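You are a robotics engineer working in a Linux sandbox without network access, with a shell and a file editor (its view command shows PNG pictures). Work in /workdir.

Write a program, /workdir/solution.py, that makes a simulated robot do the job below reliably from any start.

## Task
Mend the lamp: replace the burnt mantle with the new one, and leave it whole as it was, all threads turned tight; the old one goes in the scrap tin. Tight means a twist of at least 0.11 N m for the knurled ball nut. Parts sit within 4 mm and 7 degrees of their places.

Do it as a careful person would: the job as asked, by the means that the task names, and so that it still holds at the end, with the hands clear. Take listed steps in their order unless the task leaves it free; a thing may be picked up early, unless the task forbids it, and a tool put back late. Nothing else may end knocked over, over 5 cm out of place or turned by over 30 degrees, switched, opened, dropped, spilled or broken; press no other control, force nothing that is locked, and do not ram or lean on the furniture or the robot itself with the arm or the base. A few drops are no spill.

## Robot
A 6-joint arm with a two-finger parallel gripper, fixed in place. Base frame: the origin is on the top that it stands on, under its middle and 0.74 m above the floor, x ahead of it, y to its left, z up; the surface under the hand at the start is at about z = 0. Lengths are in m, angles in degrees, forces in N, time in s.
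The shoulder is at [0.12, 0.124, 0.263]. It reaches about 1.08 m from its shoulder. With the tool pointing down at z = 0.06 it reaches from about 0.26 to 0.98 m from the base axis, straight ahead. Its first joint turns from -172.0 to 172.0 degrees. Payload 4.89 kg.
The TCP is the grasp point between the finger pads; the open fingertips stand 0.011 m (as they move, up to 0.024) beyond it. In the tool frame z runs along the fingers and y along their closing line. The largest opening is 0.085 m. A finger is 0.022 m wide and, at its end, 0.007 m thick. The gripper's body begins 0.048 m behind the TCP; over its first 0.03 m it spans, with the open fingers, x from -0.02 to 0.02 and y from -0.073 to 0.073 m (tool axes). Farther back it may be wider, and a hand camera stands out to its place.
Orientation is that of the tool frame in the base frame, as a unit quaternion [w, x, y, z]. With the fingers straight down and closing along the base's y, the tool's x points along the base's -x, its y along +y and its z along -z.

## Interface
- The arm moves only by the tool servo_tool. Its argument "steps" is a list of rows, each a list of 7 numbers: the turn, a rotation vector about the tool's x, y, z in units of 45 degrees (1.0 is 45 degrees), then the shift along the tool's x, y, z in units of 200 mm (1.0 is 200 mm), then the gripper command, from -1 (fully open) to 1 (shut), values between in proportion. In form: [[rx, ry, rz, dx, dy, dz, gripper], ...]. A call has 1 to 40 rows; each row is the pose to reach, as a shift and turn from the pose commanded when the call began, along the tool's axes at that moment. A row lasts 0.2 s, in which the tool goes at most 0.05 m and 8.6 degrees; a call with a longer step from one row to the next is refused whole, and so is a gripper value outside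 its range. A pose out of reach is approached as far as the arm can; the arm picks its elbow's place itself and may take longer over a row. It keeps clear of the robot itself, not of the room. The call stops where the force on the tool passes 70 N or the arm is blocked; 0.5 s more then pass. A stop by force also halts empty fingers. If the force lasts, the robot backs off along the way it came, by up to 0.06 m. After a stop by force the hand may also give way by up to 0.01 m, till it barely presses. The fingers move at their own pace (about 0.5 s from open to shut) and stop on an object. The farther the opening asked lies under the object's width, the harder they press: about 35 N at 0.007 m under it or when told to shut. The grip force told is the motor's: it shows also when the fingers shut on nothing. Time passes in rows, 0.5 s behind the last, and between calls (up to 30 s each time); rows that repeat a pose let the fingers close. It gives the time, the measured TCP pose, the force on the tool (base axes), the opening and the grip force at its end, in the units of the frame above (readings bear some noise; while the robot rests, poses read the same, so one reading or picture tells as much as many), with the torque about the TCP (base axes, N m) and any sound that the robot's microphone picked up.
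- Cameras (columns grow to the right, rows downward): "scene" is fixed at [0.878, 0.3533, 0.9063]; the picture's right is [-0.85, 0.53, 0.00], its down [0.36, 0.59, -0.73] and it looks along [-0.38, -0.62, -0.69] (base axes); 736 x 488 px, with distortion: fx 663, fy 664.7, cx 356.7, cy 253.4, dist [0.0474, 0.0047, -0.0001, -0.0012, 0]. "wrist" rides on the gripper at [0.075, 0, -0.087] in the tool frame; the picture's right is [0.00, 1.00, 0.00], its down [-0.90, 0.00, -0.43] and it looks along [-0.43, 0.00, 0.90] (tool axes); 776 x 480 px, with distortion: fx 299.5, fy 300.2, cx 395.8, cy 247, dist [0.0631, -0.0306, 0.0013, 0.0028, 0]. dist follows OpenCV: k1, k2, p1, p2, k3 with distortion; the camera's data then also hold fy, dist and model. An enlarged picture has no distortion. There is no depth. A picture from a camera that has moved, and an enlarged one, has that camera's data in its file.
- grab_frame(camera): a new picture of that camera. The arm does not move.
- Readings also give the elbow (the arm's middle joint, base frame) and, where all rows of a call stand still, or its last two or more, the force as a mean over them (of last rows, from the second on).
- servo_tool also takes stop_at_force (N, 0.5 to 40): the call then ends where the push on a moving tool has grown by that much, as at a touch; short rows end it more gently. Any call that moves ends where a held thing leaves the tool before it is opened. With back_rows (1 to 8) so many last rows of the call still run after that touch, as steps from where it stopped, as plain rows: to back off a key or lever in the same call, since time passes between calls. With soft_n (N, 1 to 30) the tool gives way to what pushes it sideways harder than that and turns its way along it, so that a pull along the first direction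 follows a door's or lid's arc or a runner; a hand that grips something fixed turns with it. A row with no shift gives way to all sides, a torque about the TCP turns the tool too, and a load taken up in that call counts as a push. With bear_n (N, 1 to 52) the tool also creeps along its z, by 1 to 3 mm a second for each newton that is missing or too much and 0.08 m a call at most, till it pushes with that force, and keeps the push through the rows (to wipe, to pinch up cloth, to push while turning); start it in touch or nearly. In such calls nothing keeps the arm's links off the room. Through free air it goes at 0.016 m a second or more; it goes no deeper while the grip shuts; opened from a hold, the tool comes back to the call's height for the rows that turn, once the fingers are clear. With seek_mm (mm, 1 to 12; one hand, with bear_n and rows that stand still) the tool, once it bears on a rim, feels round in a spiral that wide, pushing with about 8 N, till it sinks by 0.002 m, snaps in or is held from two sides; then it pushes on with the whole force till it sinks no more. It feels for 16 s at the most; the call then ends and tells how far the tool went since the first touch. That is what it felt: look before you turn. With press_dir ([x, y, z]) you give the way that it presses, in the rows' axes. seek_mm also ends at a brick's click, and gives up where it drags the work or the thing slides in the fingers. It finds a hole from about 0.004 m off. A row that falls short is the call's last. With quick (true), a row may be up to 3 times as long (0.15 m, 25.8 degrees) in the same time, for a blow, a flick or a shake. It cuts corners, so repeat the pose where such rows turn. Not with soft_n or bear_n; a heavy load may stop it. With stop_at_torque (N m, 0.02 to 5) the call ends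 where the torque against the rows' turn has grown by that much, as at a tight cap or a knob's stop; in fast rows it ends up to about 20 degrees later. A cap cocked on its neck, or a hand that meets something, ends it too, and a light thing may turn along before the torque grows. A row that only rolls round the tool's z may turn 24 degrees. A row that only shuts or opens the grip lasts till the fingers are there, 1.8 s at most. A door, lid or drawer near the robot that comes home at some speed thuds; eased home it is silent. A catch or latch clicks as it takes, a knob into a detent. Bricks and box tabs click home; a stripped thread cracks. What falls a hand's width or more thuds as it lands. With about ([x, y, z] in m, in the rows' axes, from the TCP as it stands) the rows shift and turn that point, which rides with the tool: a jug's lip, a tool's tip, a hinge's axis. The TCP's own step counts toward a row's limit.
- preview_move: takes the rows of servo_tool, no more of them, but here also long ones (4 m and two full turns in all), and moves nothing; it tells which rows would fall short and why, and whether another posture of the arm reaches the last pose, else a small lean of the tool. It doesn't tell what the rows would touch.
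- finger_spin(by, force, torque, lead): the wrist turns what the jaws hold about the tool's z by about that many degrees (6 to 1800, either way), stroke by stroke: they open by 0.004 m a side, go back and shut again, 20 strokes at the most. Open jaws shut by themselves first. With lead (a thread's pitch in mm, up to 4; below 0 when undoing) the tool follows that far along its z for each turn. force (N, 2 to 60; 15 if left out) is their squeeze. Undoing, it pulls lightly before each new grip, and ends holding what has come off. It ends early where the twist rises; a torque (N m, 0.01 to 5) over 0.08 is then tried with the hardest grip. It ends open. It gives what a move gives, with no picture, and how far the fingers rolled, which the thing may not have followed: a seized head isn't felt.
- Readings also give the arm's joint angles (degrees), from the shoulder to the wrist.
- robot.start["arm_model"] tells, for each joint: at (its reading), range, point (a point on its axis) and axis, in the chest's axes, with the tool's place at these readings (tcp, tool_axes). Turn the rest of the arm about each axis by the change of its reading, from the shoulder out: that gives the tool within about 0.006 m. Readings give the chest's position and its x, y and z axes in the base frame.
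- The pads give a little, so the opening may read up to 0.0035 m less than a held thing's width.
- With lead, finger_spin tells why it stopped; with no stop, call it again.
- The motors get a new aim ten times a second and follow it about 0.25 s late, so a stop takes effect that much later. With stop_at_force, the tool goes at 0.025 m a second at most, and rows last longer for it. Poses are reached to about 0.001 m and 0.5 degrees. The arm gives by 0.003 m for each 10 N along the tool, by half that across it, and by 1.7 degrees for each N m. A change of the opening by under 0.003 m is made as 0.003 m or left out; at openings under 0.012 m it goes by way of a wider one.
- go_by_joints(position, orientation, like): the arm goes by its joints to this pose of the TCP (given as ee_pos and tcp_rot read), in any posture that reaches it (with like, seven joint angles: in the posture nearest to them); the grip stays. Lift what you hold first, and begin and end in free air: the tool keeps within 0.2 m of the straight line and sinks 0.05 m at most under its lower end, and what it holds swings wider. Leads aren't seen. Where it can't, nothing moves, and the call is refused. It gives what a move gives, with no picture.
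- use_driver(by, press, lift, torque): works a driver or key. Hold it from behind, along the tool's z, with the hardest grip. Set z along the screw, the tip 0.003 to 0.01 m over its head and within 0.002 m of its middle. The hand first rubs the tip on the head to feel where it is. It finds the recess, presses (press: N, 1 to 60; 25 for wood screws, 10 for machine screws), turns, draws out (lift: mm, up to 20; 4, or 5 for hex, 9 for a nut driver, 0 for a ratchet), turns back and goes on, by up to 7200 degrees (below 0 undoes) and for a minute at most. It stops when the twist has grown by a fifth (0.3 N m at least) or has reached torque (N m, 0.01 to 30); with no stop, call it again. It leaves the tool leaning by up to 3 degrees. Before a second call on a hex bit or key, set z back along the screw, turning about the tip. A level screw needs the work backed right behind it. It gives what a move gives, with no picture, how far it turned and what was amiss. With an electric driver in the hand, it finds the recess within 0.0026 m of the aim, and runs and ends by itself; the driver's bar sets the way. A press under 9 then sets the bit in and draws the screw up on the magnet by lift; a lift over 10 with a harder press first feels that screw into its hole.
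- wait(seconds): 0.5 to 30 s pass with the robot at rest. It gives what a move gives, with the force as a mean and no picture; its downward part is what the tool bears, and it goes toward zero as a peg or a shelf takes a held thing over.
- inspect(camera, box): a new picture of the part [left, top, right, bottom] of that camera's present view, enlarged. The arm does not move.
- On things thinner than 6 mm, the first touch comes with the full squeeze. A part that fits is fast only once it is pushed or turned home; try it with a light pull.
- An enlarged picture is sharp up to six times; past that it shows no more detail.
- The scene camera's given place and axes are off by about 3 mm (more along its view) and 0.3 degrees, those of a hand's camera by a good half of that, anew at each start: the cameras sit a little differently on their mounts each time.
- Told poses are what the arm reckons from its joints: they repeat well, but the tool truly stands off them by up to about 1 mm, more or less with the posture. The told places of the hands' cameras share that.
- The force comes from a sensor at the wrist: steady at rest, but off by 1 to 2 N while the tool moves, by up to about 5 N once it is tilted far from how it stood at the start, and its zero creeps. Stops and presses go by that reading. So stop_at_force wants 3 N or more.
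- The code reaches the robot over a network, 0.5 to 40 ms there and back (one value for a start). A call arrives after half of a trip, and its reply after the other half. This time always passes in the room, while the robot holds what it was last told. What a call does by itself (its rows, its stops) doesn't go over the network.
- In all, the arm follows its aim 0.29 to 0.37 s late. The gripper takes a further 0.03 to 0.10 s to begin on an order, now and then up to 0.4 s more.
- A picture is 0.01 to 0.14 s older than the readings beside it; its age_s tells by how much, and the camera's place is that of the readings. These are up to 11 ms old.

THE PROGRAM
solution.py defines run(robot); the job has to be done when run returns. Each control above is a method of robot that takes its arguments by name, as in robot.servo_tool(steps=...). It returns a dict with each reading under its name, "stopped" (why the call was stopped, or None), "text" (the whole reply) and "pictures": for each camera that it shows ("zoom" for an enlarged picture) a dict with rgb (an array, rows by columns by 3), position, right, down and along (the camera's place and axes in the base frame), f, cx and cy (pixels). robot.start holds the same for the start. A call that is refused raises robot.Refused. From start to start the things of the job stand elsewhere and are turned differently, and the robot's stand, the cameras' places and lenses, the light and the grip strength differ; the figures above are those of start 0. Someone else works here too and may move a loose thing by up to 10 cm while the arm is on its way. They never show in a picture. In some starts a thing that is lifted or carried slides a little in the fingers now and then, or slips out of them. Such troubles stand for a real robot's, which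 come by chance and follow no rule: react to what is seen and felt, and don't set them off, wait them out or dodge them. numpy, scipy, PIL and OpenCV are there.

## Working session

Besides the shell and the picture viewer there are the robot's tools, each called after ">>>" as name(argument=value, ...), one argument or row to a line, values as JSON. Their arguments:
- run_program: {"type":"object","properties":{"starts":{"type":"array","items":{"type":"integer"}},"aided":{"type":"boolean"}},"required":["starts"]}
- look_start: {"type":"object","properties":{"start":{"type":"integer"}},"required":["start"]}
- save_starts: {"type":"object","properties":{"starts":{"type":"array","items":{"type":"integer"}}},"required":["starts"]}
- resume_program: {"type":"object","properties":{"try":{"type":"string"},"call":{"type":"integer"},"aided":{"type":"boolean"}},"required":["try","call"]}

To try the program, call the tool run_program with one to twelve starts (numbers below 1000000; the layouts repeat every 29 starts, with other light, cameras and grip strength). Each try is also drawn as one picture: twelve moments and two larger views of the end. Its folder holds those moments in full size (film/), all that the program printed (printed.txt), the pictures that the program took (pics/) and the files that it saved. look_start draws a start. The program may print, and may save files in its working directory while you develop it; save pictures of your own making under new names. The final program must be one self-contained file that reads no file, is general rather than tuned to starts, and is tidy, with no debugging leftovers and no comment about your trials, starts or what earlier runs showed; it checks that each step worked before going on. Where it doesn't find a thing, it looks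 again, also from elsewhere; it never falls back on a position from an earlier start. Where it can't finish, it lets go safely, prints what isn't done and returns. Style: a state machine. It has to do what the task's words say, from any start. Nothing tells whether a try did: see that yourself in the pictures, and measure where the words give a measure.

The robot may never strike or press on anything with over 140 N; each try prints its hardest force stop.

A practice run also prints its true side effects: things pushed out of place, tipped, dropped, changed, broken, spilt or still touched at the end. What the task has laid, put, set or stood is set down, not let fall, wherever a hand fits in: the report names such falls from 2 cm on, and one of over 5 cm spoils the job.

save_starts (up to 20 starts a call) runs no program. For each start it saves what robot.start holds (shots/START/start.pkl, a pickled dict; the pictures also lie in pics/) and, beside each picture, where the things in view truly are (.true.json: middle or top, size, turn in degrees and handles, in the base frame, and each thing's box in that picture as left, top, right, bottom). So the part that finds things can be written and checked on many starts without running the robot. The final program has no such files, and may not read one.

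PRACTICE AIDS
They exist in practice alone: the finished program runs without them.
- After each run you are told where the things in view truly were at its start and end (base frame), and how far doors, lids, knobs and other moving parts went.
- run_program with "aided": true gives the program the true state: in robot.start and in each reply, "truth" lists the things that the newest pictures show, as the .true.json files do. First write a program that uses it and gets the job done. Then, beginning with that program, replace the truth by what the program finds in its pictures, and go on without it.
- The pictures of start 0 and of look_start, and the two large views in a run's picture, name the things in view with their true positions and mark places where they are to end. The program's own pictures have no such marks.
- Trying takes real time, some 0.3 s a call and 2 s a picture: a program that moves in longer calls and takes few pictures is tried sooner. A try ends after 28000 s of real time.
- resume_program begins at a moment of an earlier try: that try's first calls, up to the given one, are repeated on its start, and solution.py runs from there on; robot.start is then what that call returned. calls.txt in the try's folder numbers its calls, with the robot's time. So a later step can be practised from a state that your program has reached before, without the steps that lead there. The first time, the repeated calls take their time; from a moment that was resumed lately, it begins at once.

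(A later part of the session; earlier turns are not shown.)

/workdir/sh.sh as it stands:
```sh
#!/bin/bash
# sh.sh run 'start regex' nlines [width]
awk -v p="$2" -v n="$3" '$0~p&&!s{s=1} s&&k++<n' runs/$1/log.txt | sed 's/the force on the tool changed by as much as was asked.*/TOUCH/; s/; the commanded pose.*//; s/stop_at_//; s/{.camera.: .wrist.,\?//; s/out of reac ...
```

```bash
cd /workdir && ./sh.sh 012_start0 '#430 ' 60 130; cat runs/012_start0/printed.txt | tail -5; ls runs/012_start0; grep -i -n "thread\|tight\|twist" runs/012_start0/*.txt | head
```

```text
   #430 t 818.9 n 1  [569.1, -300.9, 258.0] j6 -0.2 F [0.2, 0.7, 0.0] Tz 0.06 w 0.0224 34.3
   #431 t 819.8 n 1  [569.1, -300.9, 258.0] j6 -0.2 F [0.3, 0.6, 0.0] Tz 0.06 w 0.0224 34.9
   #432 t 820.6 n 1  [569.1, -300.9, 258.0] j6 -0.2 F [0.2, 0.7, 0.0] Tz 0.05 w 0.0224 34.3
   #433 t 821.5 n 1  [569.1, -300.9, 258.0] j6 -0.3 F [-0.8, 1.0, 4.3] Tz 0.06 w 0.0224 34.3
   #434 t 822.4 n 1  [569.1, -300.9, 258.0] j6 2.0 F [0.7, 3.3, 4.5] Tz 0.12 w 0.0224 35.3
   #435 t 823.3 n 1  [569.1, -300.9, 258.0] j6 2.1 F [0.7, 3.4, 4.8] Tz 0.07 w 0.0224 34.8
   #436 t 824.1 n 1  [569.1, -300.9, 258.0] j6 2.1 F [0.9, 3.5, 4.6] Tz 0.06 w 0.0224 35.0
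   #437 t 825.0 n 1  [569.1, -300.9, 258.0] j6 4.5 F [-0.9, 1.1, 4.5] Tz 0.13 w 0.0224 34.2
   #438 t 825.9 n 1  [569.1, -300.9, 258.0] j6 4.6 F [-0.9, 1.3, 4.6] Tz 0.12 w 0.0224 34.5
   #439 t 826.8 n 1  [569.1, -300.9, 258.0] j6 4.6 F [-1.1, 1.1, 4.5] Tz 0.11 w 0.0224 34.6
   #440 t 827.7 n 1  [569.1, -300.9, 258.0] j6 6.9 F [-1.1, 0.8, 5.0] Tz 0.15 w 0.0224 35.2
   #441 t 828.5 n 1  [569.1, -300.9, 257.9] j6 6.9 F [-1.1, 0.8, 4.7] Tz 0.12 w 0.0224 34.8
   #442 t 829.4 n 1  [569.1, -300.9, 257.9] j6 6.9 F [-0.9, 0.7, 4.7] Tz 0.13 w 0.0224 34.9
   #443 t 830.3 n 1  [569.1, -300.9, 257.9] j6 9.5 F [-0.7, 1.1, 4.6] Tz 0.16 w 0.0224 34.9
   #444 t 831.2 n 1  [569.1, -300.9, 257.9] j6 9.6 F [-1.0, 1.1, 4.4] Tz 0.14 w 0.0224 34.9
   #445 t 832.1 n 1  [569.0, -300.9, 257.9] j6 9.6 F [-1.2, 1.2, 4.4] Tz 0.15 w 0.0224 34.9
   #446 t 832.9 n 1  [569.0, -300.9, 257.9] j6 11.8 F [-1.3, 1.0, 4.5] Tz 0.19 w 0.0224 35.3
   #447 t 833.8 n 1  [569.0, -300.9, 257.9] j6 11.9 F [-1.4, 1.1, 4.5] Tz 0.16 w 0.0224 35.2
   #448 t 834.7 n 1  [569.0, -300.9, 257.9] j6 11.9 F [-1.6, 1.0, 4.5] Tz 0.15 w 0.0224 35.2
   #449 t 835.6 n 1  [569.0, -300.9, 257.9] j6 14.0 F [-1.4, 1.0, 4.5] Tz 0.19 w 0.0224 34.6
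   #450 t 836.5 n 1  [569.0, -300.9, 257.9] j6 14.1 F [-1.5, 0.8, 4.6] Tz 0.16 w 0.0224 34.5
   #451 t 837.3 n 1  [569.0, -300.9, 257.9] j6 14.1 F [-1.4, 0.9, 4.4] Tz 0.16 w 0.0224 35.0
   #452 t 838.2 n 1  [569.0, -300.9, 257.9] j6 16.6 F [-1.4, 1.1, 4.7] Tz 0.2 w 0.0224 35.0
   #453 t 839.1 n 1  [569.0, -300.9, 257.9] j6 16.7 F [-1.4, 1.0, 4.5] Tz 0.18 w 0.0224 34.7
   #454 t 840.0 n 1  [569.0, -300.9, 257.9] j6 16.7 F [-1.3, 0.8, 4.5] Tz 0.19 w 0.0224 35.1
   #455 t 840.9 n 1  [569.0, -300.9, 257.9] j6 19.1 F [-1.4, 1.3, 4.7] Tz 0.21 w 0.0224 34.5
   #456 t 841.7 n 1  [569.0, -300.9, 257.9] j6 19.1 F [-1.5, 1.3, 4.5] Tz 0.21 w 0.0224 35.5
   #457 t 842.6 n 1  [569.0, -300.9, 257.9] j6 19.1 F [-1.4, 1.4, 4.5] Tz 0.2 w 0.0224 35.2
   #458 t 843.5 n 1  [569.2, -301.2, 257.8] j6 21.7 F [-1.0, 0.4, 4.4] Tz 0.35 w 0.0224 34.3
   #459 t 844.4 n 1  [569.2, -301.2, 257.8] j6 21.8 F [-1.0, 0.4, 4.5] Tz 0.32 w 0.0224 34.5
   #460 t 845.2 n 1  [569.2, -301.2, 257.8] j6 21.8 F [-0.7, 0.3, 4.6] Tz 0.3 w 0.0224 34.9
   #461 t 846.1 n 1  [569.2, -301.2, 257.8] j6 21.9 F [-0.6, 0.3, 4.7] Tz 0.26 w 0.0224 35.3
   #462 t 847.0 n 1  [569.2, -301.2, 257.8] j6 22.0 F [-0.7, 0.6, 5.0] Tz 0.21 w 0.0224 35.0
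   #463 t 847.9 n 1  [569.2, -301.2, 257.8] j6 22.1 F [-0.6, 0.5, 4.9] Tz 0.17 w 0.0224 34.8
   #464 t 848.8 n 1  [569.2, -301.2, 257.8] j6 22.1 F [-0.5, 0.5, 4.6] Tz 0.15 w 0.0224 35.1
   #465 t 849.6 n 1  [569.1, -301.5, 257.8] j6 24.1 F [-0.7, 0.8, 4.2] Tz 0.34 w 0.0228 34.0
   #466 t 850.5 n 1  [569.1, -301.5, 257.8] j6 24.2 F [-0.9, 0.7, 4.2] Tz 0.32 w 0.0228 34.4
   #467 t 851.4 n 1  [569.1, -301.5, 257.8] j6 24.2 F [-0.9, 0.6, 4.3] Tz 0.33 w 0.0228 34.7
   #468 t 852.3 n 1  [569.1, -301.5, 257.8] j6 24.2 F [-0.8, 0.6, 4.2] Tz 0.33 w 0.0228 34.7
   #469 t 853.1 n 1  [569.1, -301.5, 257.8] j6 24.2 F [-1.0, 0.7, 4.2] Tz 0.25 w 0.0228 34.8
   #470 t 854.0 n 1  [569.1, -301.5, 257.8] j6 24.2 F [-0.9, 0.8, 4.4] Tz 0.31 w 0.0228 34.4
   #471 t 854.9 n 1  [569.1, -301.5, 257.8] j6 24.2 F [-0.9, 0.8, 4.4] Tz 0.28 w 0.0228 35.0
   #472 t 856.6 n 2  [569.1, -301.5, 257.8] j6 24.2 F [-0.3, 0.2, -0.2] Tz 0.01 w 0.0363 0.1
   #473 t 857.9 n 3  [569.0, -301.5, 308.5] j6 24.7 F [-0.3, -0.1, -0.9] Tz 0.01 w 0.0363 0.0
== locate ball nut call 473 t 857.9 wall 1315
   #474 t 859.0 n 2  [582.1, -335.8, 309.3] j6 23.2 F [-0.3, 0.4, -0.3] Tz 0.01 w 0.0363 0.1
   #475 t 860.0 n 2  [582.6, -334.7, 310.3] j6 23.3 F [-0.2, 0.3, -0.6] Tz 0.01 w 0.0363 0.1
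  #476 inspect  'box': [182, 16, 607, 279]} wall 1321
  match lamp [(1.0, 1.0), (0.28, 1.0), (0.28, 1.0), (0.28, 1.0)]
 lamp True [568.9, -301.4, 0.0] ('T', [0.569, -0.301, 0.118], -168.0, 0, [0.0, 0.236])
  match ball nut [(0.96, 0.95), (0.96, 0.95), (0.96, 0.95), (0.96, 0.95)]
 on lamp ball nut [568.7, -301.0, 230.6] ('T', [0.569, -0.301, 0.242], 84.0, 0, [0.231, 0.252])
== next_order ball nut call 476 t 860.0 wall 1321
== withdraw ball nut call 476 t 860.0 wall 1321
   #477 t 861.8 n 4  [582.6, -334.7, 380.4] j6 23.4 F [-0.4, 0.1, -1.2] Tz 0.0 w 0.0363 0.1
The globe is fitted to the lamp.
The hood is fitted to the lamp.
The rain cover is fitted to the lamp.
The ball nut is fitted to the lamp.
The lamp is mended and the burnt mantle is in the scrap tin.
calls.txt
film
film.png
log.txt
pics
poses.pkl
printed.txt
solution.py
```

```bash
cd /workdir && grep -B14 -A1 "bare peg" runs/012_start0/log.txt | cut -c1-190| head -40;  grep -B12 -A1 "did not close" runs/012_start1/log.txt | cut -c1-170; grep -B5 -A6 "did not close" runs/012_start5/log.txt | cut -c1-170; grep -A3 "no room" runs/012_start22/log.txt | head -12 | cut -c1-200; grep "parking" runs/012_*/log.txt
```

```text
   #233 t 459.5 n 9 {'stop_at_force': 8} [545.1, -307.0, 175.8] j6 -64.4 F [0.6, -0.2, -0.4] Tz 0.04 w 0.0221 20.3
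   #234 t 461.4 n 6  [544.0, -307.4, 319.1] j6 -64.6 F [0.4, -0.3, -0.8] Tz 0.03 w 0.0221 20.6
== seat new mantle call 234 t 461.4 wall 707
 stance new mantle 14 wanted 0 room 0.070
   #236 t 462.5 n 2  [570.4, -300.2, 318.6] j6 -61.5 F [0.2, -0.4, -0.4] Tz 0.05 w 0.0221 19.9
   #237 t 463.6 n 2  [570.2, -300.3, 318.7] j6 -61.5 F [0.2, -0.2, -0.4] Tz 0.04 w 0.0221 20.3
  #238 inspect {'camera': 'wrist', 'box': [111, 23, 678, 374]} wall 714
  match new mantle [(0.58, 0.58), (1.0, 0.97)]
 hold new mantle True off nominal [-0.3, 0.0, -3.1] lean [-3.7, 0.1] centre [568.5, -300.6, 304.0] ('T', [0.571, -0.3, 0.303], 120.0, 0, [0.281, 0.326])
  match lamp [(0.33, 0.0), (0.37, 0.0), (0.38, 0.0), (0.45, 0.0)]
  match lamp [(0.98, 1.0), (0.48, 0.75), (0.52, 1.0), (0.52, 1.0)]
 lamp True [568.1, -300.9, 0.0] ('T', [0.568, -0.301, 0.118], -167.0, 0, [0.0, 0.236])
  match peg [(0.55, 0.5)]
 peg False [-23.4, -5.8, 0.0] -166.0 deg
!!  Setback('the bare peg is not to be seen')
== recover new mantle call 238 t 463.6 wall 714
   #242 t 502.6 n 2  [355.1, 51.6, 107.5] j6 -91.7 F [0.6, 0.3, 0.4] Tz 0.0 w 0.02 0.1
  #243 inspect {'camera': 'wrist', 'box': [46, 0, 744, 432]} wall 766
  match hood [(1.0, 1.0), (0.27, 1.0), (0.36, 1.0), (0.32, 0.88)]
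 on table hood [343.7, 9.4, 0.0] ('T', [0.344, 0.009, 0.017], -178.0, 0, [0.0, 0.033])
== pick hood call 243 t 502.6 wall 766
 stance hood 75 wanted 75 room 0.070
   #245 t 504.3 n 2  [355.3, 51.6, 107.6] j6 -91.4 F [0.4, 0.1, 0.4] Tz 0.0 w 0.07 0.1
   #246 t 505.6 n 3  [343.5, 9.9, 107.4] j6 -101.1 F [0.2, 0.8, -0.1] Tz 0.0 w 0.07 0.1
   #247 t 509.2 n 6 {'stop_at_force': 6} [344.3, 9.3, 41.2] j6 -101.2 F [-0.4, 0.4, 0.6] Tz 0.01 w 0.07 0.1
   #248 t 510.4 n 2  [343.2, 9.2, 40.3] j6 -101.3 F [0.2, 0.5, 0.7] Tz 0.0 w 0.07 0.0
   #249 t 511.9 n 2  [343.2, 9.2, 40.3] j6 -101.3 F [-0.2, 0.6, 0.6] Tz 0.0 w 0.0 23.9
   #250 t 513.4 n 2  [343.2, 9.2, 40.2] j6 -101.3 F [0.1, 0.1, 0.4] Tz 0.0 w 0.0704 0.0
!!  Setback('the jaws did not close on the hood')
== recover hood call 250 t 513.4 wall 777
   #222 t 444.3 n 3  [263.4, -267.5, 108.5] j6 -103.6 F [-0.3, 0.0, 0.5] Tz 0.0 w 0.07 0.1
   #223 t 447.9 n 6 {'stop_at_force': 6} [263.2, -267.6, 39.9] j6 -103.6 F [-1.0, -0.5, 0.5] Tz 0.01 w 0.07 0.0
   #224 t 449.0 n 2  [263.1, -268.5, 40.8] j6 -103.8 F [-1.2, -0.2, 0.3] Tz 0.0 w 0.07 0.0
   #225 t 450.5 n 2  [263.1, -268.5, 40.8] j6 -103.8 F [-1.6, 0.0, 0.2] Tz 0.0 w 0.0 18.8
   #226 t 451.9 n 2  [263.1, -268.5, 40.7] j6 -103.8 F [-1.7, 0.1, 0.2] Tz 0.01 w 0.07 0.0
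!!  Setback('the jaws did not close on the hood')
== recover hood call 226 t 451.9 wall 701
   #227 t 454.6 n 10  [262.9, -268.2, 309.6] j6 -103.8 F [-1.7, -0.3, 0.1] Tz -0.02 w 0.07 0.1
== locate hood call 227 t 454.6 wall 703
 stance hood 27 wanted 27 room 0.070
   #229 t 456.0 n 3  [301.9, -248.2, 310.3] j6 -95.8 F [-0.8, 0.0, 0.2] Tz 0.0 w 0.07 0.1
   #230 t 465.0 n 15 {'stop_at_force': 6} [301.9, -248.4, 107.5] j6 -95.8 F [-1.0, -0.3, 1.1] Tz 0.03 w 0.07 0.1
!!  Setback('the arm has no room to get at it')
== recover hood call 232 t 429.7 wall 723
   #233 t 431.8 n 2  [659.7, -199.0, 310.4] j6 -94.2 F [-1.5, -0.1, 0.1] Tz -0.01 w 0.0709 0.1
== locate hood call 233 t 431.8 wall 725
--
!!  Setback('the arm has no room to get at it')
== recover hood call 255 t 431.8 wall 731
== locate hood call 255 t 431.8 wall 731
  #256 preview would fall short: row 2 (row 2: the arm would meet the robot's body; short by 0.006 m and 0.0 degrees; no clear posture 
--
!!  Setback('the arm has no room to get at it')
== recover hood call 277 t 431.8 wall 737
runs/012_start0/log.txt: parking ball nut [368.4, -281.1, 0.0] 57 room 0.070
runs/012_start0/log.txt: parking rain cover [568.4, -81.1, 0.0] 56 room 0.069
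runs/012_start0/log.txt: parking hood [348.4, -41.1, 0.0] 56 room 0.070
runs/012_start0/log.txt: parking globe [748.4, -81.1, 0.0] 56 room 0.070
runs/012_start0/log.txt: parking new mantle [248.4, -321.1, 0.0] 14 room 0.070
runs/012_start1/log.txt: parking ball nut [384.0, -210.1, 0.0] 76 room 0.070
runs/012_start1/log.txt: parking rain cover [504.0, -110.1, 0.0] 77 room 0.070
runs/012_start1/log.txt: parking hood [344.0, 9.9, 0.0] 77 room 0.070
runs/012_start1/log.txt: parking globe [384.0, -590.1, 0.0] -13 room 0.070
runs/012_start1/log.txt: parking new mantle [544.0, -550.1, 0.0] 149 room 0.068
runs/012_start12/log.txt: parking ball nut [425.6, -106.6, 0.0] 97 room 0.070
runs/012_start12/log.txt: parking rain cover [405.6, -266.6, 0.0] 158 room 0.070
runs/012_start12/log.txt: parking hood [865.6, -46.6, 0.0] 137 room 0.069
runs/012_start12/log.txt: parking globe [525.6, 13.4, 0.0] 128 room 0.070
runs/012_start12/log.txt: parking hood [305.6, -146.6, 0.0] 63 room 0.070
runs/012_start12/log.txt: parking hood [505.6, -6.6, 0.0] 63 room 0.070
runs/012_start12/log.txt: parking hood [865.6, -46.6, 0.0] 93 room 0.069
runs/012_start12/log.txt: parking hood [505.6, -6.6, 0.0] 33 room 0.070
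runs/012_start12/log.txt: parking hood [225.6, -266.6, 0.0] 3 room 0.070
runs/012_start12/log.txt: parking hood [345.6, -6.6, 0.0] 123 room 0.070
runs/012_start14/log.txt: parking ball nut [406.8, -65.1, 0.0] 96 room 0.070
runs/012_start14/log.txt: parking rain cover [526.8, 34.9, 0.0] 66 room 0.070
runs/012_start14/log.txt: parking hood [646.8, -425.1, 0.0] 66 room 0.070
runs/012_start14/log.txt: parking globe [726.8, -25.1, 0.0] 125 room 0.070
runs/012_start14/log.txt: parking globe [726.8, -25.1, 0.0] 123 room 0.070
runs/012_start14/log.txt: parking globe [726.8, -25.1, 0.0] 125 room 0.070
runs/012_start14/log.txt: parking globe [726.8, -25.1, 0.0] 126 room 0.070
runs/012_start21/log.txt: parking ball nut [74.4, 559.5, 0.0] -141 room 0.070
runs/012_start21/log.txt: parking rain cover [194.4, 379.5, 0.0] -141 room 0.070
runs/012_start21/log.txt: parking hood [-25.6, 399.5, 0.0] -149 room 0.070
runs/012_start21/log.txt: parking globe [-85.6, 639.5, 0.0] -164 room 0.070
runs/012_start21/log.txt: parking new mantle [194.4, 599.5, 0.0] 81 room 0.070
runs/012_start21/log.txt: parking new mantle [234.4, 559.5, 0.0] 51 room 0.070
runs/012_start21/log.txt: parking new mantle [194.4, 599.5, 0.0] 82 room 0.070
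runs/012_start21/log.txt: parking globe [254.4, 539.5, 0.0] 92 room 0.070
runs/012_start21/log.txt: parking hood [214.4, 559.5, 0.0] 130 room 0.069
runs/012_start21/log.txt: parking hood [-25.6, 399.5, 0.0] 160 room 0.070
runs/012_start22/log.txt: parking ball nut [627.4, -4.1, 0.0] 127 room 0.070
runs/012_start22/log.txt: parking rain cover [487.4, -84.1, 0.0] 96 room 0.070
runs/012_start22/log.txt: parking hood [287.4, -164.1, 0.0] 96 room 0.070
runs/012_start22/log.txt: parking globe [787.4, -44.1, 0.0] 96 room 0.070
runs/012_start4/log.txt: parking ball nut [437.6, -150.1, 0.0] 118 room 0.070
runs/012_start4/log.txt: parking rain cover [837.6, -130.1, 0.0] 118 room 0.070
runs/012_start4/log.txt: parking hood [277.6, -230.1, 0.0] 148 room 0.070
runs/012_start4/log.txt: parking globe [557.6, -590.1, 0.0] 8 room 0.064
runs/012_start4/log.txt: parking globe [557.6, -330.1, 0.0] 7 room 0.070
runs/012_start4/log.txt: parking globe [477.6, 9.9, 0.0] -110 room 0.070
runs/012_start4/log.txt: parking globe [477.6, 9.9, 0.0] -122 room 0.070
runs/012_start4/log.txt: parking hood [477.6, -10.1, 0.0] -152 room 0.070
runs/012_start4/log.txt: parking hood [277.6, -230.1, 0.0] -151 room 0.070
runs/012_start4/log.txt: parking hood [457.6, -270.1, 0.0] -151 room 0.067
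runs/012_start4/log.txt: parking hood [277.6, -230.1, 0.0] -151 room 0.070
runs/012_start4/log.txt: parking hood [477.6, -270.1, 0.0] -151 room 0.063
runs/012_start5/log.txt: parking ball nut [443.6, -247.7, 0.0] 82 room 0.070
runs/012_start5/log.txt: parking rain cover [583.6, -167.7, 0.0] 52 room 0.070
runs/012_start5/log.txt: parking hood [263.6, -267.7, 0.0] 52 room 0.070
runs/012_start5/log.txt: parking globe [423.6, -587.7, 0.0] -8 room 0.070
runs/012_start5/log.txt: parking hood [403.6, -47.7, 0.0] 111 room 0.070
```

```bash
cd /workdir && ./sh.sh 012_start0 '#16[89] ' 112 175 | grep -v "match lamp"
```

```text
   #168 t 347.1 n 2  [546.6, -306.5, 319.0] j6 -63.3 F [1.3, 0.3, -0.4] Tz 0.03 w 0.0221 20.0
   #169 t 353.8 n 11 {'force': 6} [545.2, -307.5, 172.8] j6 -63.5 F [0.5, -0.1, 0.1] Tz 0.04 w 0.0221 20.5
   #170 t 354.9 n 2  [545.7, -306.6, 173.0] j6 -63.4 F [0.6, -0.2, 0.1] Tz 0.03 w 0.0221 20.0
   #171 t 356.0 n 2  [546.5, -307.0, 167.8] j6 -63.4 F [0.5, 0.3, 0.1] Tz 0.03 w 0.0221 20.4
   #172 t 356.8 n 1  [546.5, -307.0, 167.9] j6 -63.4 F [0.5, 0.3, 0.3] Tz 0.03 w 0.0221 20.5
   #173 t 357.7 n 1  [546.5, -307.0, 167.9] j6 -63.4 F [0.5, 0.3, 0.2] Tz 0.03 w 0.0221 20.2
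   #174 t 361.1 n 16 {'force': 4} [545.7, -306.4, 150.5] j6 -63.4 F [0.5, 0.0, 0.7] Tz 0.03 w 0.0221 20.0 stopped in row 14: TOUCH
   #175 t 362.4 n 2  [545.8, -306.4, 150.4] j6 -63.4 F [0.4, 0.1, 0.3] Tz 0.04 w 0.0363 0.1
   #176 t 364.5 n 7  [546.1, -306.4, 310.2] j6 -63.3 F [0.4, -0.2, -0.5] Tz 0.02 w 0.0363 0.0
== locate new mantle call 176 t 364.5 wall 558
   #177 t 365.8 n 3  [595.3, -295.1, 310.4] j6 -55.5 F [-0.6, -0.1, -0.3] Tz 0.0 w 0.0363 0.0
   #178 t 366.9 n 2  [595.2, -295.2, 309.5] j6 -55.3 F [-0.4, 0.1, 0.0] Tz 0.01 w 0.0363 0.1
  #179 inspect  'box': [223, 47, 571, 262]} wall 564
 lamp True [568.4, -301.3, 0.0] ('T', [0.568, -0.301, 0.118], -167.0, 0, [0.0, 0.236])
  match new mantle [(0.88, 1.0), (0.88, 1.0), (0.89, 1.0), (0.93, 1.0)]
 on lamp new mantle [544.9, -307.2, 119.6] ('T', [0.545, -0.307, 0.139], 123.0, 0, [0.116, 0.161])
== pick new mantle call 179 t 366.9 wall 564
 stance new mantle 14 wanted 14 room 0.070
   #181 t 368.6 n 3  [545.1, -306.4, 310.0] j6 -64.5 F [0.9, -0.2, -0.2] Tz 0.03 w 0.0363 0.0
   #182 t 375.7 n 12 {'force': 6} [544.5, -308.1, 153.6] j6 -64.6 F [0.5, 0.0, 0.4] Tz 0.04 w 0.0363 0.0
   #183 t 376.8 n 2  [544.5, -308.1, 153.6] j6 -64.6 F [0.4, 0.1, 0.3] Tz 0.04 w 0.0363 0.0
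   #184 t 378.3 n 2  [545.2, -306.9, 153.5] j6 -64.0 F [0.3, -0.2, 0.1] Tz 0.05 w 0.0221 20.5
   #185 t 380.8 n 9 {'force': 8} [545.2, -307.6, 175.0] j6 -64.2 F [0.8, 0.1, -0.7] Tz 0.03 w 0.0221 20.2
   #186 t 382.6 n 6  [545.0, -307.5, 319.9] j6 -64.1 F [0.7, -0.2, -0.8] Tz 0.03 w 0.0221 20.0
== seat new mantle call 186 t 382.6 wall 581
 stance new mantle 14 wanted 0 room 0.070
   #188 t 383.8 n 2  [570.1, -301.0, 317.7] j6 -61.7 F [0.0, -0.2, -0.3] Tz 0.04 w 0.0221 20.0
   #189 t 384.9 n 2  [569.9, -300.6, 318.8] j6 -61.5 F [0.0, -0.3, -0.3] Tz 0.03 w 0.0221 19.8
  #190 inspect  'box': [113, 25, 677, 374]} wall 586
  match new mantle [(0.74, 0.72), (0.98, 1.0)]
 hold new mantle True off nominal [-0.7, -0.0, -2.7] lean [-3.1, -0.1] centre [568.1, -301.1, 304.6] ('T', [0.57, -0.301, 0.304], 122.0, 0, [0.281, 0.327])
 lamp True [568.1, -300.9, 0.0] ('T', [0.568, -0.301, 0.118], -167.0, 0, [0.0, 0.236])
  match peg [(0.85, 1.0)]
 peg True [-23.2, -5.8, 0.0] -166.0 deg
 stance new mantle 14 wanted 0 room 0.070
   #192 t 386.4 n 2  [547.6, -306.1, 319.7] j6 -62.7 F [1.0, -0.2, -0.2] Tz 0.04 w 0.0221 20.3
   #193 t 393.0 n 11 {'force': 6} [547.9, -306.4, 174.0] j6 -62.7 F [0.7, -0.1, 0.1] Tz 0.04 w 0.0221 20.3
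   #194 t 394.1 n 2  [547.9, -306.4, 174.1] j6 -62.7 F [0.6, -0.1, 0.2] Tz 0.04 w 0.0221 19.8
   #195 t 395.2 n 2  [547.0, -305.8, 169.8] j6 -62.7 F [0.4, -0.2, 0.2] Tz 0.04 w 0.0221 19.8
   #196 t 396.1 n 1  [547.1, -305.8, 170.0] j6 -62.7 F [0.3, 0.0, 0.1] Tz 0.03 w 0.0221 20.3
   #197 t 397.0 n 1  [547.1, -305.8, 169.9] j6 -62.7 F [0.4, 0.0, 0.0] Tz 0.03 w 0.0221 20.5
   #198 t 400.5 n 16 {'force': 4} [547.3, -306.1, 153.9] j6 -62.7 F [0.3, -0.4, 0.9] Tz 0.04 w 0.0221 20.4 stopped in row 15: TOUCH
   #199 t 401.8 n 2  [547.4, -306.0, 153.9] j6 -62.5 F [0.5, 0.1, 0.1] Tz 0.02 w 0.036 0.1
   #200 t 403.9 n 7  [547.1, -305.6, 309.4] j6 -62.5 F [0.6, 0.2, -0.9] Tz 0.0 w 0.036 0.0
== locate new mantle call 200 t 403.9 wall 611
   #201 t 405.1 n 3  [594.8, -294.4, 310.4] j6 -55.7 F [-1.0, -0.1, -0.2] Tz 0.02 w 0.036 0.1
   #202 t 406.2 n 2  [594.7, -294.5, 310.4] j6 -55.7 F [-0.5, -0.1, -0.2] Tz 0.03 w 0.036 0.1
  #203 inspect  'box': [221, 44, 570, 260]} wall 616
 lamp True [568.1, -300.9, 0.0] ('T', [0.568, -0.301, 0.118], -167.0, 0, [0.0, 0.236])
  match new mantle [(0.87, 1.0), (0.88, 1.0), (0.9, 1.0), (0.88, 1.0)]
 on lamp new mantle [545.0, -306.7, 118.8] ('T', [0.545, -0.306, 0.139], 122.0, 0, [0.116, 0.161])
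== pick new mantle call 203 t 406.2 wall 616
 stance new mantle 14 wanted 14 room 0.070
   #205 t 407.9 n 3  [545.1, -306.6, 310.3] j6 -63.9 F [1.3, 0.1, -0.1] Tz 0.04 w 0.036 0.0
   #206 t 415.1 n 12 {'force': 6} [545.8, -307.0, 152.4] j6 -63.9 F [0.7, 0.0, 0.3] Tz 0.03 w 0.036 0.0
   #207 t 416.2 n 2  [544.1, -307.2, 152.5] j6 -64.2 F [0.7, 0.1, 0.0] Tz 0.03 w 0.036 0.1
   #208 t 417.6 n 2  [544.2, -307.2, 152.5] j6 -64.2 F [0.5, -0.1, 0.0] Tz 0.04 w 0.0221 20.3
   #209 t 420.1 n 9 {'force': 8} [544.1, -306.9, 174.6] j6 -64.2 F [0.6, 0.0, -0.8] Tz 0.01 w 0.0221 20.2
   #210 t 422.0 n 6  [543.9, -306.8, 319.5] j6 -64.2 F [0.4, -0.5, -1.0] Tz 0.05 w 0.0221 20.2
== seat new mantle call 210 t 422.0 wall 632
 stance new mantle 14 wanted 0 room 0.070
   #212 t 423.2 n 2  [570.1, -300.3, 318.4] j6 -61.4 F [-0.2, 0.0, 0.1] Tz 0.04 w 0.0221 19.9
   #213 t 424.2 n 2  [570.2, -300.3, 318.5] j6 -61.6 F [-0.1, 0.1, 0.1] Tz 0.03 w 0.0221 19.9
  #214 inspect  'box': [108, 22, 681, 376]} wall 638
  match new mantle [(0.64, 0.64), (0.97, 0.94)]
 hold new mantle True off nominal [0.6, 0.0, -2.0] lean [-3.3, -0.0] centre [569.5, -300.4, 305.0] ('T', [0.571, -0.3, 0.305], 121.0, 1, [0.282, 0.327])
 lamp True [568.4, -301.0, 0.0] ('T', [0.568, -0.301, 0.118], -167.0, 0, [0.0, 0.236])
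  match peg [(0.74, 0.88)]
 peg True [-23.4, -5.8, 0.0] -166.0 deg
 stance new mantle 14 wanted 0 room 0.070
   #216 t 425.8 n 2  [547.1, -306.5, 318.2] j6 -62.8 F [0.7, 0.0, -0.3] Tz 0.02 w 0.0221 20.1
   #217 t 432.4 n 11 {'force': 6} [545.9, -306.0, 174.7] j6 -62.8 F [0.3, -0.2, 0.2] Tz 0.05 w 0.0221 19.8
   #218 t 433.5 n 2  [546.0, -307.2, 173.5] j6 -63.0 F [0.4, -0.4, 0.3] Tz 0.05 w 0.0221 20.0
   #219 t 434.6 n 2  [546.7, -306.0, 169.2] j6 -62.8 F [0.2, -0.2, 0.1] Tz 0.02 w 0.0221 19.6
   #220 t 435.5 n 1  [546.7, -306.1, 169.3] j6 -62.8 F [0.3, -0.3, -0.1] Tz 0.03 w 0.0221 20.1
   #221 t 436.4 n 1  [546.7, -306.1, 169.3] j6 -62.8 F [0.4, -0.3, 0.1] Tz 0.02 w 0.0221 20.1
   #222 t 439.7 n 16 {'force': 4} [546.2, -306.3, 153.0] j6 -62.8 F [0.1, 0.0, 0.5] Tz 0.05 w 0.0221 19.4 stopped in row 14: TOUCH
   #223 t 441.3 n 2  [546.2, -306.3, 153.0] j6 -62.8 F [0.2, -0.2, 0.2] Tz 0.04 w 0.036 0.0
   #224 t 443.4 n 7  [546.2, -306.3, 309.7] j6 -62.8 F [0.8, 0.0, -0.6] Tz 0.01 w 0.036 0.0
== locate new mantle call 224 t 443.4 wall 680
   #225 t 444.7 n 3  [595.6, -294.1, 310.2] j6 -55.5 F [-0.6, 0.1, -0.3] Tz 0.02 w 0.036 0.0
   #226 t 445.8 n 2  [595.0, -295.0, 310.0] j6 -55.4 F [-0.5, -0.3, -0.5] Tz 0.02 w 0.036 0.0
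  #227 inspect  'box': [223, 47, 570, 262]} wall 689
 lamp True [568.4, -301.0, 0.0] ('T', [0.568, -0.301, 0.118], -167.0, 0, [0.0, 0.236])
  match new mantle [(0.86, 1.0), (0.85, 1.0), (0.85, 1.0), (0.89, 1.0)]
 on lamp new mantle [544.8, -306.9, 119.9] ('T', [0.545, -0.307, 0.139], 121.0, 0, [0.116, 0.161])
== pick new mantle call 227 t 445.8 wall 689
 stance new mantle 14 wanted 14 room 0.070
   #229 t 447.4 n 3  [545.1, -306.5, 309.8] j6 -64.0 F [0.9, -0.1, -0.5] Tz 0.03 w 0.036 0.0
   #230 t 454.5 n 12 {'force': 6} [545.0, -307.2, 153.9] j6 -64.2 F [0.5, 0.1, 0.2] Tz 0.07 w 0.036 0.1
   #231 t 455.5 n 2  [545.0, -307.1, 153.8] j6 -64.6 F [0.7, 0.0, 0.1] Tz 0.05 w 0.036 0.1
   #232 t 457.0 n 2  [545.0, -307.1, 153.8] j6 -64.6 F [0.6, -0.1, 0.4] Tz 0.06 w 0.0221 20.4
   #233 t 459.5 n 9 {'force': 8} [545.1, -307.0, 175.8] j6 -64.4 F [0.6, -0.2, -0.4] Tz 0.04 w 0.0221 20.3
   #234 t 461.4 n 6  [544.0, -307.4, 319.1] j6 -64.6 F [0.4, -0.3, -0.8] Tz 0.03 w 0.0221 20.6
== seat new mantle call 234 t 461.4 wall 707
 stance new mantle 14 wanted 0 room 0.070
   #236 t 462.5 n 2  [570.4, -300.2, 318.6] j6 -61.5 F [0.2, -0.4, -0.4] Tz 0.05 w 0.0221 19.9
   #237 t 463.6 n 2  [570.2, -300.3, 318.7] j6 -61.5 F [0.2, -0.2, -0.4] Tz 0.04 w 0.0221 20.3
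  #238 inspect  'box': [111, 23, 678, 374]} wall 714
  match new mantle [(0.58, 0.58), (1.0, 0.97)]
 hold new mantle True off nominal [-0.3, 0.0, -3.1] lean [-3.7, 0.1] centre [568.5, -300.6, 304.0] ('T', [0.571, -0.3, 0.303], 120.0, 0, [0.281, 0.326])
```

```bash
cd /workdir && for s in 5 4; do echo "--- $s"; grep -B14 -A12 "left the fingers" runs/012_start$s/log.txt | sed 's/the force on the tool changed by as much as was asked.*/TOUCH/' | cut -c1-260 | grep -v "match lamp"; done
```

```text
--- 5
 lamp True [584.1, -388.3, 0.0] ('T', [0.583, -0.388, 0.118], 145.0, 0, [0.0, 0.236])
 stance hood 45 wanted 45 room 0.070
   #309 t 593.9 n 5  [657.9, -314.3, 331.0] j6 -84.1 F [-0.8, -1.3, -0.1] Tz 0.01 w 0.0511 22.9
   #310 t 594.9 n 2  [657.8, -314.3, 330.6] j6 -84.1 F [-0.6, -1.2, 0.1] Tz 0.0 w 0.0511 23.2
  #311 inspect {'camera': 'wrist', 'box': [46, 0, 745, 432]} wall 945
  match hood [(0.58, 0.67), (0.98, 0.67)]
 hold hood True off nominal [0.5, 0.3, -9.6] lean [-0.8, -0.0] centre [657.8, -313.9, 297.0] ('T', [0.658, -0.314, 0.297], 153.0, 1, [0.28, 0.315])
 lamp False [584.1, -388.3, 0.0] ('T', [0.583, -0.388, 0.118], 145.0, 0, [0.0, 0.236])
   #312 t 596.3 n 2  [658.1, -314.3, 335.2] j6 -84.1 F [-1.1, 0.1, -1.3] Tz 0.0 w 0.0511 23.1
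   #313 t 597.9 n 12  [633.2, -354.9, 362.2] j6 -52.1 F [-1.6, -0.3, 0.2] Tz 0.0 w 0.0 13.5 heard: thud stopped in row 5: the held thing left the tool; the commanded pose is now the measured one
!!  Setback('it left the fingers')
== recover hood call 313 t 597.9 wall 950
   #314 t 599.4 n 2  [633.2, -355.0, 362.1] j6 -52.0 F [-1.5, -0.5, 0.2] Tz 0.01 w 0.0703 0.0
== locate hood call 314 t 599.4 wall 951
!!  Setback('the arm has no room to get at it')
== recover hood call 314 t 599.4 wall 951
== locate hood call 314 t 599.4 wall 951
!!  Setback('the arm has no room to get at it')
== recover hood call 314 t 599.4 wall 951
== locate hood call 314 t 599.4 wall 951
!!  Setback('the arm has no room to get at it')
== recover hood call 314 t 599.4 wall 951
== locate hood call 314 t 599.4 wall 951
--- 4
  #505 inspect {'camera': 'wrist', 'box': [48, 0, 746, 432]} wall 1488
  match hood [(1.0, 1.0), (0.36, 1.0), (0.38, 1.0), (0.26, 1.0)]
 on table hood [457.6, -269.2, 0.0] ('T', [0.457, -0.27, 0.017], 137.0, 0, [0.0, 0.033])
== pick hood call 505 t 945.0 wall 1488
 stance hood -151 wanted -151 room 0.068
   #507 t 946.5 n 3  [458.1, -268.3, 107.0] j6 101.0 F [-1.9, -1.1, -0.9] Tz 0.01 w 0.0698 0.0
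   #508 t 950.0 n 6 {'stop_at_force': 6} [457.2, -269.5, 40.9] j6 100.8 F [-0.9, -1.1, 0.3] Tz 0.02 w 0.0698 0.1
   #509 t 951.1 n 2  [457.6, -268.8, 41.2] j6 101.0 F [-1.4, -1.1, 0.1] Tz 0.02 w 0.0698 0.1
   #510 t 952.4 n 2  [457.7, -268.9, 41.2] j6 100.8 F [-1.7, -1.1, 0.1] Tz 0.01 w 0.0511 20.8
   #511 t 954.0 n 5 {'stop_at_force': 8} [457.3, -269.1, 50.7] j6 100.8 F [-1.6, -0.9, -1.7] Tz -0.01 w 0.0511 21.2
   #512 t 956.9 n 11  [456.9, -268.6, 326.5] j6 100.8 F [-2.1, -0.9, -1.5] Tz 0.0 w 0.0511 21.0
== seat hood call 512 t 956.9 wall 1501
 stance hood -151 wanted -151 room 0.070
   #514 t 958.5 n 8  [569.8, -387.8, 326.1] j6 101.8 F [-2.0, -1.1, 0.2] Tz 0.01 w 0.0 13.2 heard: thud stopped in row 5: the held thing left the tool; the commanded pose is now the measured one
!!  Setback('it left the fingers')
== recover hood call 514 t 958.5 wall 1504
   #515 t 960.0 n 2  [569.9, -387.8, 325.9] j6 101.8 F [-2.2, -0.7, 0.2] Tz 0.01 w 0.0698 0.1
== locate hood call 515 t 960.0 wall 1506
 stance hood -151 wanted -151 room 0.011
   #517 t 961.3 n 3  [531.6, -409.2, 310.4] j6 97.8 F [-1.0, -0.4, -0.5] Tz 0.0 w 0.0698 0.0
   #518 t 970.3 n 15 {'stop_at_force': 6} [531.0, -408.7, 108.1] j6 97.8 F [-2.6, -0.8, -0.4] Tz 0.02 w 0.0698 0.1
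   #519 t 971.4 n 2  [531.0, -408.7, 108.3] j6 97.8 F [-2.6, -0.7, -0.4] Tz 0.01 w 0.0698 0.0
  #520 inspect {'camera': 'wrist', 'box': [47, 0, 745, 432]} wall 1519
  match hood [(0.99, 1.0), (0.35, 1.0), (0.37, 1.0), (0.31, 1.0)]
 stance hood -151 wanted -151 room 0.002
   #522 t 972.7 n 2  [505.3, -395.2, 108.3] j6 96.8 F [-1.4, -1.1, -0.1] Tz -0.01 w 0.0698 0.0
   #523 t 973.8 n 2  [504.2, -393.6, 107.9] j6 96.5 F [-2.1, -0.9, 0.1] Tz 0.01 w 0.0698 0.0
```

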